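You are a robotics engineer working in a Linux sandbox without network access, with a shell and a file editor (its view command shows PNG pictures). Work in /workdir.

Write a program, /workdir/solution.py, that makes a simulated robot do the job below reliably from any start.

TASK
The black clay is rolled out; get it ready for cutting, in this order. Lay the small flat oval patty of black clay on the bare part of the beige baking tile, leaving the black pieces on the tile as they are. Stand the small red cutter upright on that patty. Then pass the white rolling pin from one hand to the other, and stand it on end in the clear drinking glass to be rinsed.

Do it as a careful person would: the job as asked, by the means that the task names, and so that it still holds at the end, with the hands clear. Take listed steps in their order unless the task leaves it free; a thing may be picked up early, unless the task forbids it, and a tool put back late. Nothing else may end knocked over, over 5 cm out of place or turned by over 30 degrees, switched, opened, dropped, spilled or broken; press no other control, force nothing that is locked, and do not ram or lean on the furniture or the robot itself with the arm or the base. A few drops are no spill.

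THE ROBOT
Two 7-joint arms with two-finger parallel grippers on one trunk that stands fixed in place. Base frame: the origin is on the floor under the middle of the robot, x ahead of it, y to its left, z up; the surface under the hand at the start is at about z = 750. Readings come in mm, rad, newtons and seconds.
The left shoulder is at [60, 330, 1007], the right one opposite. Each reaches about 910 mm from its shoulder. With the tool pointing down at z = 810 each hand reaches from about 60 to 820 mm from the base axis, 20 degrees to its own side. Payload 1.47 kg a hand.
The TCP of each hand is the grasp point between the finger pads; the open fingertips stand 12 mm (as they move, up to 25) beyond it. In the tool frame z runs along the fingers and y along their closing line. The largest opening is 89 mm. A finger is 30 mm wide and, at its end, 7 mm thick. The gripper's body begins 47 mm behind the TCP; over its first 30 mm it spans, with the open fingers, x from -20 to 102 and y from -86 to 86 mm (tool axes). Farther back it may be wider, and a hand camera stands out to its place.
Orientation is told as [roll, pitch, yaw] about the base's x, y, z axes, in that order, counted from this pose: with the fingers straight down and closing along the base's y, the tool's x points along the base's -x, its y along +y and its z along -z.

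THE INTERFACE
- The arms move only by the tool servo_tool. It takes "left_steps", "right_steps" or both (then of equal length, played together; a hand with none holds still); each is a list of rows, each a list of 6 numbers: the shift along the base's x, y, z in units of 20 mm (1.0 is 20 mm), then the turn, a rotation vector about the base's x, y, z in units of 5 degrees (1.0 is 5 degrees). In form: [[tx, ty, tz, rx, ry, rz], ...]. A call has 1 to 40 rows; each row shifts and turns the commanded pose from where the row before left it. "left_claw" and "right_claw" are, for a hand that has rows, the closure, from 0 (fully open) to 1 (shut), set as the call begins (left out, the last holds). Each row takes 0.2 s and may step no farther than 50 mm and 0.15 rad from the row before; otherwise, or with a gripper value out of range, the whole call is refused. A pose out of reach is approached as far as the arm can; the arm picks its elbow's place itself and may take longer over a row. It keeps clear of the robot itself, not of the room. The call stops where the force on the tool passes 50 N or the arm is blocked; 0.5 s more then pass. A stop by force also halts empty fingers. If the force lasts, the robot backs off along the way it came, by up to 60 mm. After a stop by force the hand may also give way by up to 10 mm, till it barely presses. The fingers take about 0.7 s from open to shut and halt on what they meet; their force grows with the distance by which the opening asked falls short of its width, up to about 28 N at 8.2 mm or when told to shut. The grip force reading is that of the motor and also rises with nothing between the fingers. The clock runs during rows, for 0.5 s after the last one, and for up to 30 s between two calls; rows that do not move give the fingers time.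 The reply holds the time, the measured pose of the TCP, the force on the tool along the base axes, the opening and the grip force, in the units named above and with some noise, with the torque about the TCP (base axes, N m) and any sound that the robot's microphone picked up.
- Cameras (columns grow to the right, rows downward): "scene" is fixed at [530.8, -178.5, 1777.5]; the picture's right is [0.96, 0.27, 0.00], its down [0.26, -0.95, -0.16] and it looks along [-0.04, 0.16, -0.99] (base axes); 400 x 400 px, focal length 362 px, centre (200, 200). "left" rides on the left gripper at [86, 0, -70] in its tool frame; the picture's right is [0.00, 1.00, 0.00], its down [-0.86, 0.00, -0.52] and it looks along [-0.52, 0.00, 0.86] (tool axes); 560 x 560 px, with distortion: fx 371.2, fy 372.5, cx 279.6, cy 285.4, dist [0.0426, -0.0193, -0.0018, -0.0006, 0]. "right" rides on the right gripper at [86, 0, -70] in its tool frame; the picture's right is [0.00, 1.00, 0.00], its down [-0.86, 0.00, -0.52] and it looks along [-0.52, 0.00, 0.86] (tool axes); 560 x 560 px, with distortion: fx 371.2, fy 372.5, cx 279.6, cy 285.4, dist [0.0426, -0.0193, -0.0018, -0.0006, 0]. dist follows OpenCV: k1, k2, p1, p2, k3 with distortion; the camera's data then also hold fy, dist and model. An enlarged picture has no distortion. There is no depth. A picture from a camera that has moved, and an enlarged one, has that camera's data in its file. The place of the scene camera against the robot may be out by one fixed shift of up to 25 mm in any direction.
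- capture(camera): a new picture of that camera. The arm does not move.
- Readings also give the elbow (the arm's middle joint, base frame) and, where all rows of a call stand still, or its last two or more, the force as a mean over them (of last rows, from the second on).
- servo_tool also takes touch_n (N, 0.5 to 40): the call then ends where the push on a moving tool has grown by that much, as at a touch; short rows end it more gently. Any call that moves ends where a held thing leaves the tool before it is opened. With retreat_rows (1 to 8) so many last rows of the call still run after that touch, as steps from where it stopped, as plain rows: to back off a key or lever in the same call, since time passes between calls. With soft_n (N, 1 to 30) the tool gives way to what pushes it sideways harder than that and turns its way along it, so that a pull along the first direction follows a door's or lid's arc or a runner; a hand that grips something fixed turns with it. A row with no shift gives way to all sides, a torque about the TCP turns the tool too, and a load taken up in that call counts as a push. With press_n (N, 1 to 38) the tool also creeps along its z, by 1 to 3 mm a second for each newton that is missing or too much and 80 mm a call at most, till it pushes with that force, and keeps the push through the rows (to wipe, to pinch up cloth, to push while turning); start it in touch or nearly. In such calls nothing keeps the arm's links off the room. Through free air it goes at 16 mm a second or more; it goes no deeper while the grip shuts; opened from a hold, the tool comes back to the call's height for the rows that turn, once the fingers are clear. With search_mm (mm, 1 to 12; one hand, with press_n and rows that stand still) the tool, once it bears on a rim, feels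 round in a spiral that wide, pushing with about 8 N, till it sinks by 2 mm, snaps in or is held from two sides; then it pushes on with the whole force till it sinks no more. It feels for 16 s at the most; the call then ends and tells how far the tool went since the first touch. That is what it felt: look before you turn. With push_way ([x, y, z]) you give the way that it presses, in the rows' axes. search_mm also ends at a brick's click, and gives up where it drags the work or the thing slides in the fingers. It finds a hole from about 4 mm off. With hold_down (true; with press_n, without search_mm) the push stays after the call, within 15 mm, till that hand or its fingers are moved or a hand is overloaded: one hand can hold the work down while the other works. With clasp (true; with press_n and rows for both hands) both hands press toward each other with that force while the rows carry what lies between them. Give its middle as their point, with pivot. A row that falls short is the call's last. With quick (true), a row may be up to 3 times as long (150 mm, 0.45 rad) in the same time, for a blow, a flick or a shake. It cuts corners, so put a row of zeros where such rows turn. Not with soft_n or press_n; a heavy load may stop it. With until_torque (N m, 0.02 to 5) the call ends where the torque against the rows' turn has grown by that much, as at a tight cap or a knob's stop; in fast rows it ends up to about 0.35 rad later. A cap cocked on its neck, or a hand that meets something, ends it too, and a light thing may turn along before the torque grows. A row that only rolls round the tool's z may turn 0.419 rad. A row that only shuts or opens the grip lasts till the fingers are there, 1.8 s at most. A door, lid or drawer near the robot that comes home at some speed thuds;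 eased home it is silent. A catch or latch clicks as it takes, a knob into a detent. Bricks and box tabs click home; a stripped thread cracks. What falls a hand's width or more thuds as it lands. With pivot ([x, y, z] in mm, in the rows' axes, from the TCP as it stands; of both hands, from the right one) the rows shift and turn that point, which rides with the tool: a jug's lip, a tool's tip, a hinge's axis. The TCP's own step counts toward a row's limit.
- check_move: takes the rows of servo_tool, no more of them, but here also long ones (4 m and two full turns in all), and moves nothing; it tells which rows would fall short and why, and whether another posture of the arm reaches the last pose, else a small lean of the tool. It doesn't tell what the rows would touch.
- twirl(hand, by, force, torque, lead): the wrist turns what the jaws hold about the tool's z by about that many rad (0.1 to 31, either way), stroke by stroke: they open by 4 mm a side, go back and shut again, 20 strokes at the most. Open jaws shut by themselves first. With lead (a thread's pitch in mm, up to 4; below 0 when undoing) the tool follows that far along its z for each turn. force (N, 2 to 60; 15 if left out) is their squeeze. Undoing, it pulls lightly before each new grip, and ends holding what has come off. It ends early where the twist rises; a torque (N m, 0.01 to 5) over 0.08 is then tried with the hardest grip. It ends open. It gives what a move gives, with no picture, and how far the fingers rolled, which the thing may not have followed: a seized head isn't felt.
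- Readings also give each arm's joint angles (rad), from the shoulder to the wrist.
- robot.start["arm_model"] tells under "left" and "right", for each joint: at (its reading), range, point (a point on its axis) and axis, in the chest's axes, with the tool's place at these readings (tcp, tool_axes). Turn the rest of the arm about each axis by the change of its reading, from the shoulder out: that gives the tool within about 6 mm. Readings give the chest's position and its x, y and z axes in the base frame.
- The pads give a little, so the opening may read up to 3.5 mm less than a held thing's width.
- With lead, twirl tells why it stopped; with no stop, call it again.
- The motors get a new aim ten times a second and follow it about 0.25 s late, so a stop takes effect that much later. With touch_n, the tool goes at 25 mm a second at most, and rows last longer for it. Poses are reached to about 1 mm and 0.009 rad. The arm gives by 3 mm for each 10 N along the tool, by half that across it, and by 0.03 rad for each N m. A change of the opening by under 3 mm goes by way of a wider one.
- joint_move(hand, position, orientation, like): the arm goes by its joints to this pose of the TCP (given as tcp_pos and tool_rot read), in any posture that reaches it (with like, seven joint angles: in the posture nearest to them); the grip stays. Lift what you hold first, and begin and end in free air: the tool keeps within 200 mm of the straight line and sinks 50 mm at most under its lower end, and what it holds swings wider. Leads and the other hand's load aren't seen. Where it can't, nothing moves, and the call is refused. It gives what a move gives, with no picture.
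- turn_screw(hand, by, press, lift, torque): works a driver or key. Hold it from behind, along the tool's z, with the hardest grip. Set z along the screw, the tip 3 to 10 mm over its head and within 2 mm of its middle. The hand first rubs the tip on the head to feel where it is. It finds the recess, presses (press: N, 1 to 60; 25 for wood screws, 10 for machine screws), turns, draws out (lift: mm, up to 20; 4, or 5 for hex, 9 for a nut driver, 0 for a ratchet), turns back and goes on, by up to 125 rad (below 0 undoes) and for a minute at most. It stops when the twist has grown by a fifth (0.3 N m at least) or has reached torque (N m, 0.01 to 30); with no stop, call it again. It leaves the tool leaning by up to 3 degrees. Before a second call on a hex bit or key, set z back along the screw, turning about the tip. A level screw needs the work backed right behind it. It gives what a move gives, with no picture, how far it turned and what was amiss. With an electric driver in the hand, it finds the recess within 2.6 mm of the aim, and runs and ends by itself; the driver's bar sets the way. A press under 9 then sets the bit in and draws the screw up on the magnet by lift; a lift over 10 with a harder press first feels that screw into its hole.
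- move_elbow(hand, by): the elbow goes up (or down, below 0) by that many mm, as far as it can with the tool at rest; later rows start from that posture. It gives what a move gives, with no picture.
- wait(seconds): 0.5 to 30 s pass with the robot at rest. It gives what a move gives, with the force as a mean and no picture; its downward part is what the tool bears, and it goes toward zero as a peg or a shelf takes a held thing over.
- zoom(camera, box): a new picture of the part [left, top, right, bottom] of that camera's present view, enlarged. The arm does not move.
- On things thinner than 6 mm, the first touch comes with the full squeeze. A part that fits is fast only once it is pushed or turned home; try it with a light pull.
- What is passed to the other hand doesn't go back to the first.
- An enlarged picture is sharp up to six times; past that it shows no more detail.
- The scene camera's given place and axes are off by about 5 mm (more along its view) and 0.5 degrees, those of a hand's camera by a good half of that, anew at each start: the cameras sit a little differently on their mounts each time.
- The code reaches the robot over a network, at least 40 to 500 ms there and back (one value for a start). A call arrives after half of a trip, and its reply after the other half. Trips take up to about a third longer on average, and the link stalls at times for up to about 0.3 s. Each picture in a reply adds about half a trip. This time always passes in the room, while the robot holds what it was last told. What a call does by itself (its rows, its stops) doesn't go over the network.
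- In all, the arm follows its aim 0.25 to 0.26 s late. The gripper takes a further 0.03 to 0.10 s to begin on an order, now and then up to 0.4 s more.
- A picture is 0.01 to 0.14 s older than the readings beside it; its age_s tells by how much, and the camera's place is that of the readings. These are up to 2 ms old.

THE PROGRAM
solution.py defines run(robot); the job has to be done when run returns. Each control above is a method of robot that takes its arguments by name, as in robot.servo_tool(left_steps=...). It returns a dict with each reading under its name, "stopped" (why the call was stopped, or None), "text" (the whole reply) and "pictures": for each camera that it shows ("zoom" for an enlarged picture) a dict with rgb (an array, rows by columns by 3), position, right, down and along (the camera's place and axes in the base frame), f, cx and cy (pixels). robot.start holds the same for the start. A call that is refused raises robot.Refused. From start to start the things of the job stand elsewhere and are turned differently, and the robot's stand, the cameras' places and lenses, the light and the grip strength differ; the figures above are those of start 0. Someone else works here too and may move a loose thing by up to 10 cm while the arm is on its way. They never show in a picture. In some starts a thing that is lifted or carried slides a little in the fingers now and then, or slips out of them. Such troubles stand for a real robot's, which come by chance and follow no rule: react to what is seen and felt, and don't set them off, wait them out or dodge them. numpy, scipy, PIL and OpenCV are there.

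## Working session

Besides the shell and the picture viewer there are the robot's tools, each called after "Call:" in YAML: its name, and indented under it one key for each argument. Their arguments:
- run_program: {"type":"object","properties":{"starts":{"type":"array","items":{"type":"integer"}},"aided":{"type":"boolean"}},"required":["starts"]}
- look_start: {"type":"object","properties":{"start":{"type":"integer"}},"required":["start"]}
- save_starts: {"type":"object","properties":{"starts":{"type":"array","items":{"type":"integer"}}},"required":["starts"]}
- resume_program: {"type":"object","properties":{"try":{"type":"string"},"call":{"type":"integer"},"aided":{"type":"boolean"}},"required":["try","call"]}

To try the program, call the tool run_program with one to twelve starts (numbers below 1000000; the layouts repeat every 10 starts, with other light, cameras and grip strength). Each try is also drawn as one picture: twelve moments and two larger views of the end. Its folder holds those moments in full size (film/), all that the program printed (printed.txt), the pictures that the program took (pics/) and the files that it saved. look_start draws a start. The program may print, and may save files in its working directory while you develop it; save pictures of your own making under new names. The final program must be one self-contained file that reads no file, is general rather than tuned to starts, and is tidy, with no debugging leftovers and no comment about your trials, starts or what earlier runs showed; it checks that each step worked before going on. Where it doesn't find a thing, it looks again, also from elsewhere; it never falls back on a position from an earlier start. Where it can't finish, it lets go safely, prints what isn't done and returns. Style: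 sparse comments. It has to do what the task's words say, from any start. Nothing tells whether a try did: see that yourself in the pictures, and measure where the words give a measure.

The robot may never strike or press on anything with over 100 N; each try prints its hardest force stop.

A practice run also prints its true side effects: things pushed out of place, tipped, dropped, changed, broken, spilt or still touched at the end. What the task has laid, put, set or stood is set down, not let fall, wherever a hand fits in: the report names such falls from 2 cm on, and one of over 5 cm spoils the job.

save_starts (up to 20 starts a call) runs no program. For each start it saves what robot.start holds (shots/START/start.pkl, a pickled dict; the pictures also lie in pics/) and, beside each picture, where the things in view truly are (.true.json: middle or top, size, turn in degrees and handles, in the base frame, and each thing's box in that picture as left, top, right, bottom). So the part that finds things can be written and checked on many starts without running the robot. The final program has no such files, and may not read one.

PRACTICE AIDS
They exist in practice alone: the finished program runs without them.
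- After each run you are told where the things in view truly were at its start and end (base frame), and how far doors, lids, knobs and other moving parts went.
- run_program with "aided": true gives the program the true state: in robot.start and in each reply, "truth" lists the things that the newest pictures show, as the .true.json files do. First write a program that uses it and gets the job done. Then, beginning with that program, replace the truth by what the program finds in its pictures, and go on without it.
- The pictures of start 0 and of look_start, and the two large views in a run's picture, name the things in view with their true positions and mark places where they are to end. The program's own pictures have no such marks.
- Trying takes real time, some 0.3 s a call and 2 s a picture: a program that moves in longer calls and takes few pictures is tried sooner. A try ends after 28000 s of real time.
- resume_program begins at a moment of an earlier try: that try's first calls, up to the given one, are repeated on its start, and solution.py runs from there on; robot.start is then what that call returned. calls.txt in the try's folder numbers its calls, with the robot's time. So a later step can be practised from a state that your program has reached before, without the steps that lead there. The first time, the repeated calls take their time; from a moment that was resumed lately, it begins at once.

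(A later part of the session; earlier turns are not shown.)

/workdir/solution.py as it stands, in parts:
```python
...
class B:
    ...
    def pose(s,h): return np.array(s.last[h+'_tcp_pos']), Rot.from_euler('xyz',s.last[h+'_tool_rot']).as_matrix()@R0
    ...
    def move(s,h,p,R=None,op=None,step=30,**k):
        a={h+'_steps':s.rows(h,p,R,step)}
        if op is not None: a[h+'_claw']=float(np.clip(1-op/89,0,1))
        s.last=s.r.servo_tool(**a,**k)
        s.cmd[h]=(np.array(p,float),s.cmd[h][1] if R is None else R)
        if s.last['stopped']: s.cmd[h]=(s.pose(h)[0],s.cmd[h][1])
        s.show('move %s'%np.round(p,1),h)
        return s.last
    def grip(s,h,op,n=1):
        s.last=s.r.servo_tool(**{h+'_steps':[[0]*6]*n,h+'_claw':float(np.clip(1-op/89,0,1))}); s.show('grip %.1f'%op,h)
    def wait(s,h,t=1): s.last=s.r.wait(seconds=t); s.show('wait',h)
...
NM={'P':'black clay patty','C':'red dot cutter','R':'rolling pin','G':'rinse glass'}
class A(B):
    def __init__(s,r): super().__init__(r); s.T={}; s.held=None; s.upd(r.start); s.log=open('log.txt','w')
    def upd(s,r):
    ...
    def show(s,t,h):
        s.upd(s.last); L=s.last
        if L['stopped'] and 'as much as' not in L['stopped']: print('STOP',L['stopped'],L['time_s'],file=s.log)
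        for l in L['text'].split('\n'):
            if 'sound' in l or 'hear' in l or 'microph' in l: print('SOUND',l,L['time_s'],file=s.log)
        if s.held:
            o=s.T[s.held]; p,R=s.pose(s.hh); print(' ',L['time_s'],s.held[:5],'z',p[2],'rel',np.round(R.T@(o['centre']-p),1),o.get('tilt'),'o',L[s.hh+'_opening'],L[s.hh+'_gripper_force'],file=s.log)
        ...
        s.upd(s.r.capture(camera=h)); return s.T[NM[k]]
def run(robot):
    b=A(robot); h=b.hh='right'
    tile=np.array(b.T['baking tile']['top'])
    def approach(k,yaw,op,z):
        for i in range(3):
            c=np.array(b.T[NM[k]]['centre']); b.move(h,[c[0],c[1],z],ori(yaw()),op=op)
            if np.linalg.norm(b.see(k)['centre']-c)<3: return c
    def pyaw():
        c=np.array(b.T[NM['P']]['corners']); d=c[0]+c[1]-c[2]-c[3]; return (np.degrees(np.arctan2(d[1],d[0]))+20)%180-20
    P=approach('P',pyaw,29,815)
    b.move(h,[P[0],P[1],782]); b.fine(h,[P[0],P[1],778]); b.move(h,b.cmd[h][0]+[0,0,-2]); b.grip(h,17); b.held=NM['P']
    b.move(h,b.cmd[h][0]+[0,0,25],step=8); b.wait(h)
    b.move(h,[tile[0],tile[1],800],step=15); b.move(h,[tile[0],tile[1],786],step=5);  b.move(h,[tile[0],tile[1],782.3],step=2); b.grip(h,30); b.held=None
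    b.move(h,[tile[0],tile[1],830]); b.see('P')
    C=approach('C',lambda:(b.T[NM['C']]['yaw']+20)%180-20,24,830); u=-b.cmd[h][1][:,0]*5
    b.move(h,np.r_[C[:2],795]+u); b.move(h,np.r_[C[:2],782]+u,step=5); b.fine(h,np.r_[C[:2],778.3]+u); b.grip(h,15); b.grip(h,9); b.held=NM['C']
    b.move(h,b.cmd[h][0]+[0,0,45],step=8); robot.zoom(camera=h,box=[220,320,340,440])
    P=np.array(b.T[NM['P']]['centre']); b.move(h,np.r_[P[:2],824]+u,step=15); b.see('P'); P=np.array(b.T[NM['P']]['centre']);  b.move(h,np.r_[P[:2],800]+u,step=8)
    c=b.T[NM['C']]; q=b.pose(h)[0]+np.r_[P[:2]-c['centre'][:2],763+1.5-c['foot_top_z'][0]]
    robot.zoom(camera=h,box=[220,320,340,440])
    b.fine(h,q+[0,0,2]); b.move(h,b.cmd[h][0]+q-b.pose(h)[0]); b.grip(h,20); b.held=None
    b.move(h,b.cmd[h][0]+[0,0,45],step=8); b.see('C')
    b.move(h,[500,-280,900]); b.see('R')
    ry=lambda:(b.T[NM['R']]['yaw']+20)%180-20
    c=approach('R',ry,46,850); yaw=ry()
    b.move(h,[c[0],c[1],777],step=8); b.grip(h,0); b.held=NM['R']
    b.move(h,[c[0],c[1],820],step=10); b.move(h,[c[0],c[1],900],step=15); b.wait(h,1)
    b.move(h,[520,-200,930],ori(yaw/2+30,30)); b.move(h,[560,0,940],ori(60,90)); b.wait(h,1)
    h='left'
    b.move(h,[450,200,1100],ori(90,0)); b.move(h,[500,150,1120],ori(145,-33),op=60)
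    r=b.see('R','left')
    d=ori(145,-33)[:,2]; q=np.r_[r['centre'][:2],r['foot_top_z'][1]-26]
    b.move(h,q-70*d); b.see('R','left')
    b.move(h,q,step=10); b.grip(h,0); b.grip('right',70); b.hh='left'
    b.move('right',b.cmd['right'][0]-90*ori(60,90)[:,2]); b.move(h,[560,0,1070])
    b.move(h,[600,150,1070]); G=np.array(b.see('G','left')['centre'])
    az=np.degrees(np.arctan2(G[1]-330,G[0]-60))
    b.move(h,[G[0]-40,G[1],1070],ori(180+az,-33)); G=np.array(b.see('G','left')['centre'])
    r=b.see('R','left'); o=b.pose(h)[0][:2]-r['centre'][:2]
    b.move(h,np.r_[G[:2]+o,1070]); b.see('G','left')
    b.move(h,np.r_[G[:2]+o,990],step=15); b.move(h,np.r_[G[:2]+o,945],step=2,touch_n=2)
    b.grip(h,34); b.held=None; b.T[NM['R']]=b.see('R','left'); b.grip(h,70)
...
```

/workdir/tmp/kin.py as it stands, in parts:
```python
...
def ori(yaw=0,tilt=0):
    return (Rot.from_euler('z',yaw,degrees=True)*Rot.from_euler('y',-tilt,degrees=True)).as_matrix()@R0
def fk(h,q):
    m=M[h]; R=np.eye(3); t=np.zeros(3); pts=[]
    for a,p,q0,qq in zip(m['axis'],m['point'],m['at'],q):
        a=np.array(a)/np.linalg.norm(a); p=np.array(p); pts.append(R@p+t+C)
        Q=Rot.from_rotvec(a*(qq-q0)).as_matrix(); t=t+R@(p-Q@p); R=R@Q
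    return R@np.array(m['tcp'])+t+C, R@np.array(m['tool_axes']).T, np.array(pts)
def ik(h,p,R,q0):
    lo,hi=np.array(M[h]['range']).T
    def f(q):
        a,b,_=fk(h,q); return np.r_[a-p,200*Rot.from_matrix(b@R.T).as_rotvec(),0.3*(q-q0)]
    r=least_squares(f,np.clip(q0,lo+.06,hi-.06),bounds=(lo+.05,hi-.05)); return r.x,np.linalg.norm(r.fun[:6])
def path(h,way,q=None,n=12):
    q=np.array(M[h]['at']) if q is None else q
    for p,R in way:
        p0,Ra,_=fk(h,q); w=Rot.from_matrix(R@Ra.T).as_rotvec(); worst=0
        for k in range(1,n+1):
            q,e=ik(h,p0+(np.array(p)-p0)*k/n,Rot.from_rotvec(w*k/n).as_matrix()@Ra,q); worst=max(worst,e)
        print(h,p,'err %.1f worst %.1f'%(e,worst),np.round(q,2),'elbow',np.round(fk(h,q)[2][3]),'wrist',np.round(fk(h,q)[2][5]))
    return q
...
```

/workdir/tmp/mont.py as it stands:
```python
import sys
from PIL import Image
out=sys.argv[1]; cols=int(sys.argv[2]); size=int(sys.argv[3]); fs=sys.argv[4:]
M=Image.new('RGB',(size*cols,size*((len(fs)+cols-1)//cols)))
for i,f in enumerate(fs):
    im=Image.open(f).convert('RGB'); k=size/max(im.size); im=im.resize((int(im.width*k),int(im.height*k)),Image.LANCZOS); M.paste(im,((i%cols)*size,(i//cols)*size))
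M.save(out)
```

```bash
cd /workdir; ls runs/007_start5/film | tr '\n' ' '; python3 tmp/mont.py tmp/a.png 4 380 $(ls runs/007_start5/film/*.png | sed -n '1,4p') $(ls runs/007_start8/film/*.png | sed -n '1,4p'); python3 - <<'E'
import pickle
for s in range(10):
    d=pickle.load(open(f'shots/{s}/start.pkl','rb')); print(s,d['right_joint angles'],d['right_elbow'],d['left_joint angles'],d['left_elbow'])
E
```

```text
00_0s.png 01_5s.png 02_18s.png 03_25s.png 04_30s.png 05_42s.png 06_47s.png 07_61s.png 08_68s.png 09_73s.png 10_87s.png 11_87s.png 0 [-1.068, -0.682, 0.559, 1.972, 0.347, 1.761, 2.594] [12.8, -188.3, 1260.7] [0.766, -0.248, 0.068, 1.737, 0.016, 1.653, -2.309] [42.6, 341.0, 1302.0]
1 [0.644, -0.658, -0.166, 2.1, -0.101, 1.691, -2.641] [-46.4, -421.0, 1272.0] [0.136, 0.108, 0.431, 1.412, -0.045, 1.632, -2.58] [134.4, 298.6, 1294.3]
2 [0.836, -0.524, -0.428, 2.033, -0.209, 1.592, -2.686] [5.7, -423.1, 1285.7] [0.623, -0.176, 0.068, 1.965, 0.012, 1.351, -2.454] [58.8, 327.6, 1305.3]
3 [-1.089, -0.443, 0.77, 1.908, 0.304, 1.562, 2.77] [48.6, -233.3, 1288.1] [0.768, -0.236, 0.072, 1.723, 0.017, 1.655, -2.304] [44.7, 336.0, 1308.3]
4 [-0.963, -0.71, 0.634, 2.107, 0.396, 1.634, 2.712] [-5.7, -184.3, 1258.7] [0.848, -0.267, -0.176, 1.983, -0.047, 1.422, -2.456] [48.5, 355.1, 1302.9]
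5 [0.356, -0.414, -0.061, 2.042, -0.024, 1.513, -2.84] [-4.2, -356.3, 1295.4] [0.867, -0.271, -0.194, 1.986, -0.052, 1.421, -2.452] [50.1, 358.5, 1301.5]
6 [0.632, -0.304, -0.349, 1.983, -0.103, 1.445, -2.829] [36.9, -365.1, 1298.8] [0.363, 0.009, 0.147, 1.78, -0.002, 1.353, -2.632] [108.2, 301.2, 1302.3]
7 [0.967, -0.496, -0.518, 2.098, -0.239, 1.485, -2.618] [25.0, -425.6, 1286.8] [0.579, -0.192, 0.075, 1.737, 0.014, 1.597, -2.489] [53.9, 329.6, 1304.6]
8 [0.773, -0.621, -0.23, 2.005, -0.136, 1.744, -2.581] [-22.0, -430.8, 1274.6] [0.627, -0.159, 0.075, 1.941, 0.012, 1.36, -2.443] [64.2, 324.8, 1306.5]
9 [-1.101, -0.527, 0.705, 1.822, 0.337, 1.728, 2.728] [40.3, -213.0, 1281.3] [0.709, -0.04, 0.056, 1.623, 0.002, 1.559, -2.377] [88.6, 301.1, 1302.8]
```

View /workdir/tmp/a.png

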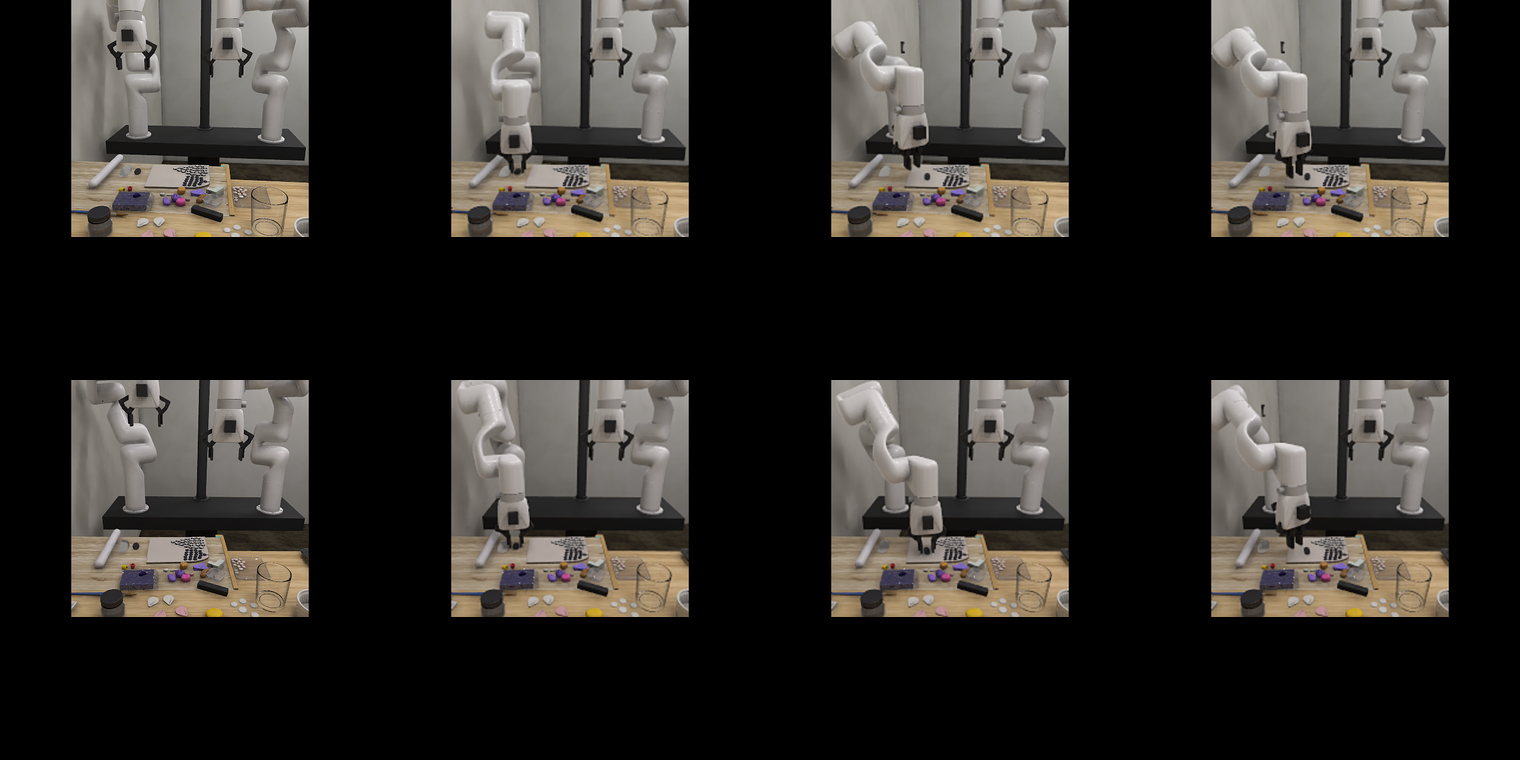

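```bash
cd /workdir; python3 - <<'E'
import sys; sys.path.insert(0,'tmp')
from kin import *
for h,p,R,q0 in [('right',[450,-230,1050],ori(180,0),[0.25,0,0,1.8,0,1.3,0.2]),('left',[480,200,1100],ori(180,0),[0.25,0,0,1.8,0,1.3,0.2]),('right',[450,-200,1050],ori(180,-31),[0.3,0,0,1.8,0,1.3,0.2])]:
    q,e=ik(h,np.array(p,float),R,np.array(q0)); print(h,np.round(q,2),e,np.round(fk(h,q)[2][3]))
s=open('solution.py').read()
s=s.replace("+20)%180-20","-85)%180+85")
s=s.replace("    tile=np.array(b.T['baking tile']['top'])\n","""    tile=np.array(b.T['baking tile']['top'])
    for hh,p in (('left',[480,200,1100]),('right',[450,-230,1050])):
        b.last=robot.joint_move(hand=hh,position=p,orientation=[0,0,3.1415],like=[0.25,-0.2,0,2.0,0,1.3,0.2]); b.cmd[hh]=b.pose(hh); print(b.last['time_s'],b.last[hh+'_joint angles'],b.last[hh+'_elbow'],b.last['stopped'],file=b.log)
""")
s=s.replace("        if L['stopped'] and","        print(L['time_s'],h,L[h+'_tcp_pos'],L[h+'_elbow'],L[h+'_joint angles'])\n        if L['stopped'] and 'blocked' in L['stopped']: print('STOP',L['stopped'],file=s.log); s.log.close(); raise Exception\n        if L['stopped'] and")
s=s.replace("b.move(h,[520,-200,930],ori(yaw/2+30,30));","b.move(h,[520,-200,930],ori(yaw/2+30,20));")
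s=s.replace("b.move(h,[450,200,1100],ori(90,0)); ","")
s=s.replace("def run(robot):","def run(robot):\n    try: run2(robot)\n    except Exception as e: print('EXC',repr(e))\ndef run2(robot):")
s=s.replace("open('log.txt','w')","open('log.txt','w',buffering=1)")
s=s.replace("b.grip(h,0); b.grip('right',70)","b.grip(h,0); assert b.last['left_opening']>20; b.grip('right',70)")
s=s.replace("b.move(h,[c[0],c[1],900],step=15); b.wait(h,1)","b.move(h,[c[0],c[1],900],step=15); b.wait(h,1); assert b.last['right_opening']>20")
s=s.replace("c=b.T[NM['C']]; q=","assert b.last['right_opening']>11; c=b.T[NM['C']]; q=")
open('solution.py','w').write(s)
E
```

```text
right [ 0.25 -0.26  0.01  2.07  0.    1.33  0.25] 0.0002642873075508522 [  36. -336. 1304.]
left [ 0.27 -0.13  0.03  1.8   0.    1.47  0.3 ] 9.243473393340387e-05 [  74.  325. 1304.]
right [ 0.23 -0.61  0.15  2.54 -0.16  0.7   0.47] 0.0009881686676431732 [ -62. -351. 1277.]
```

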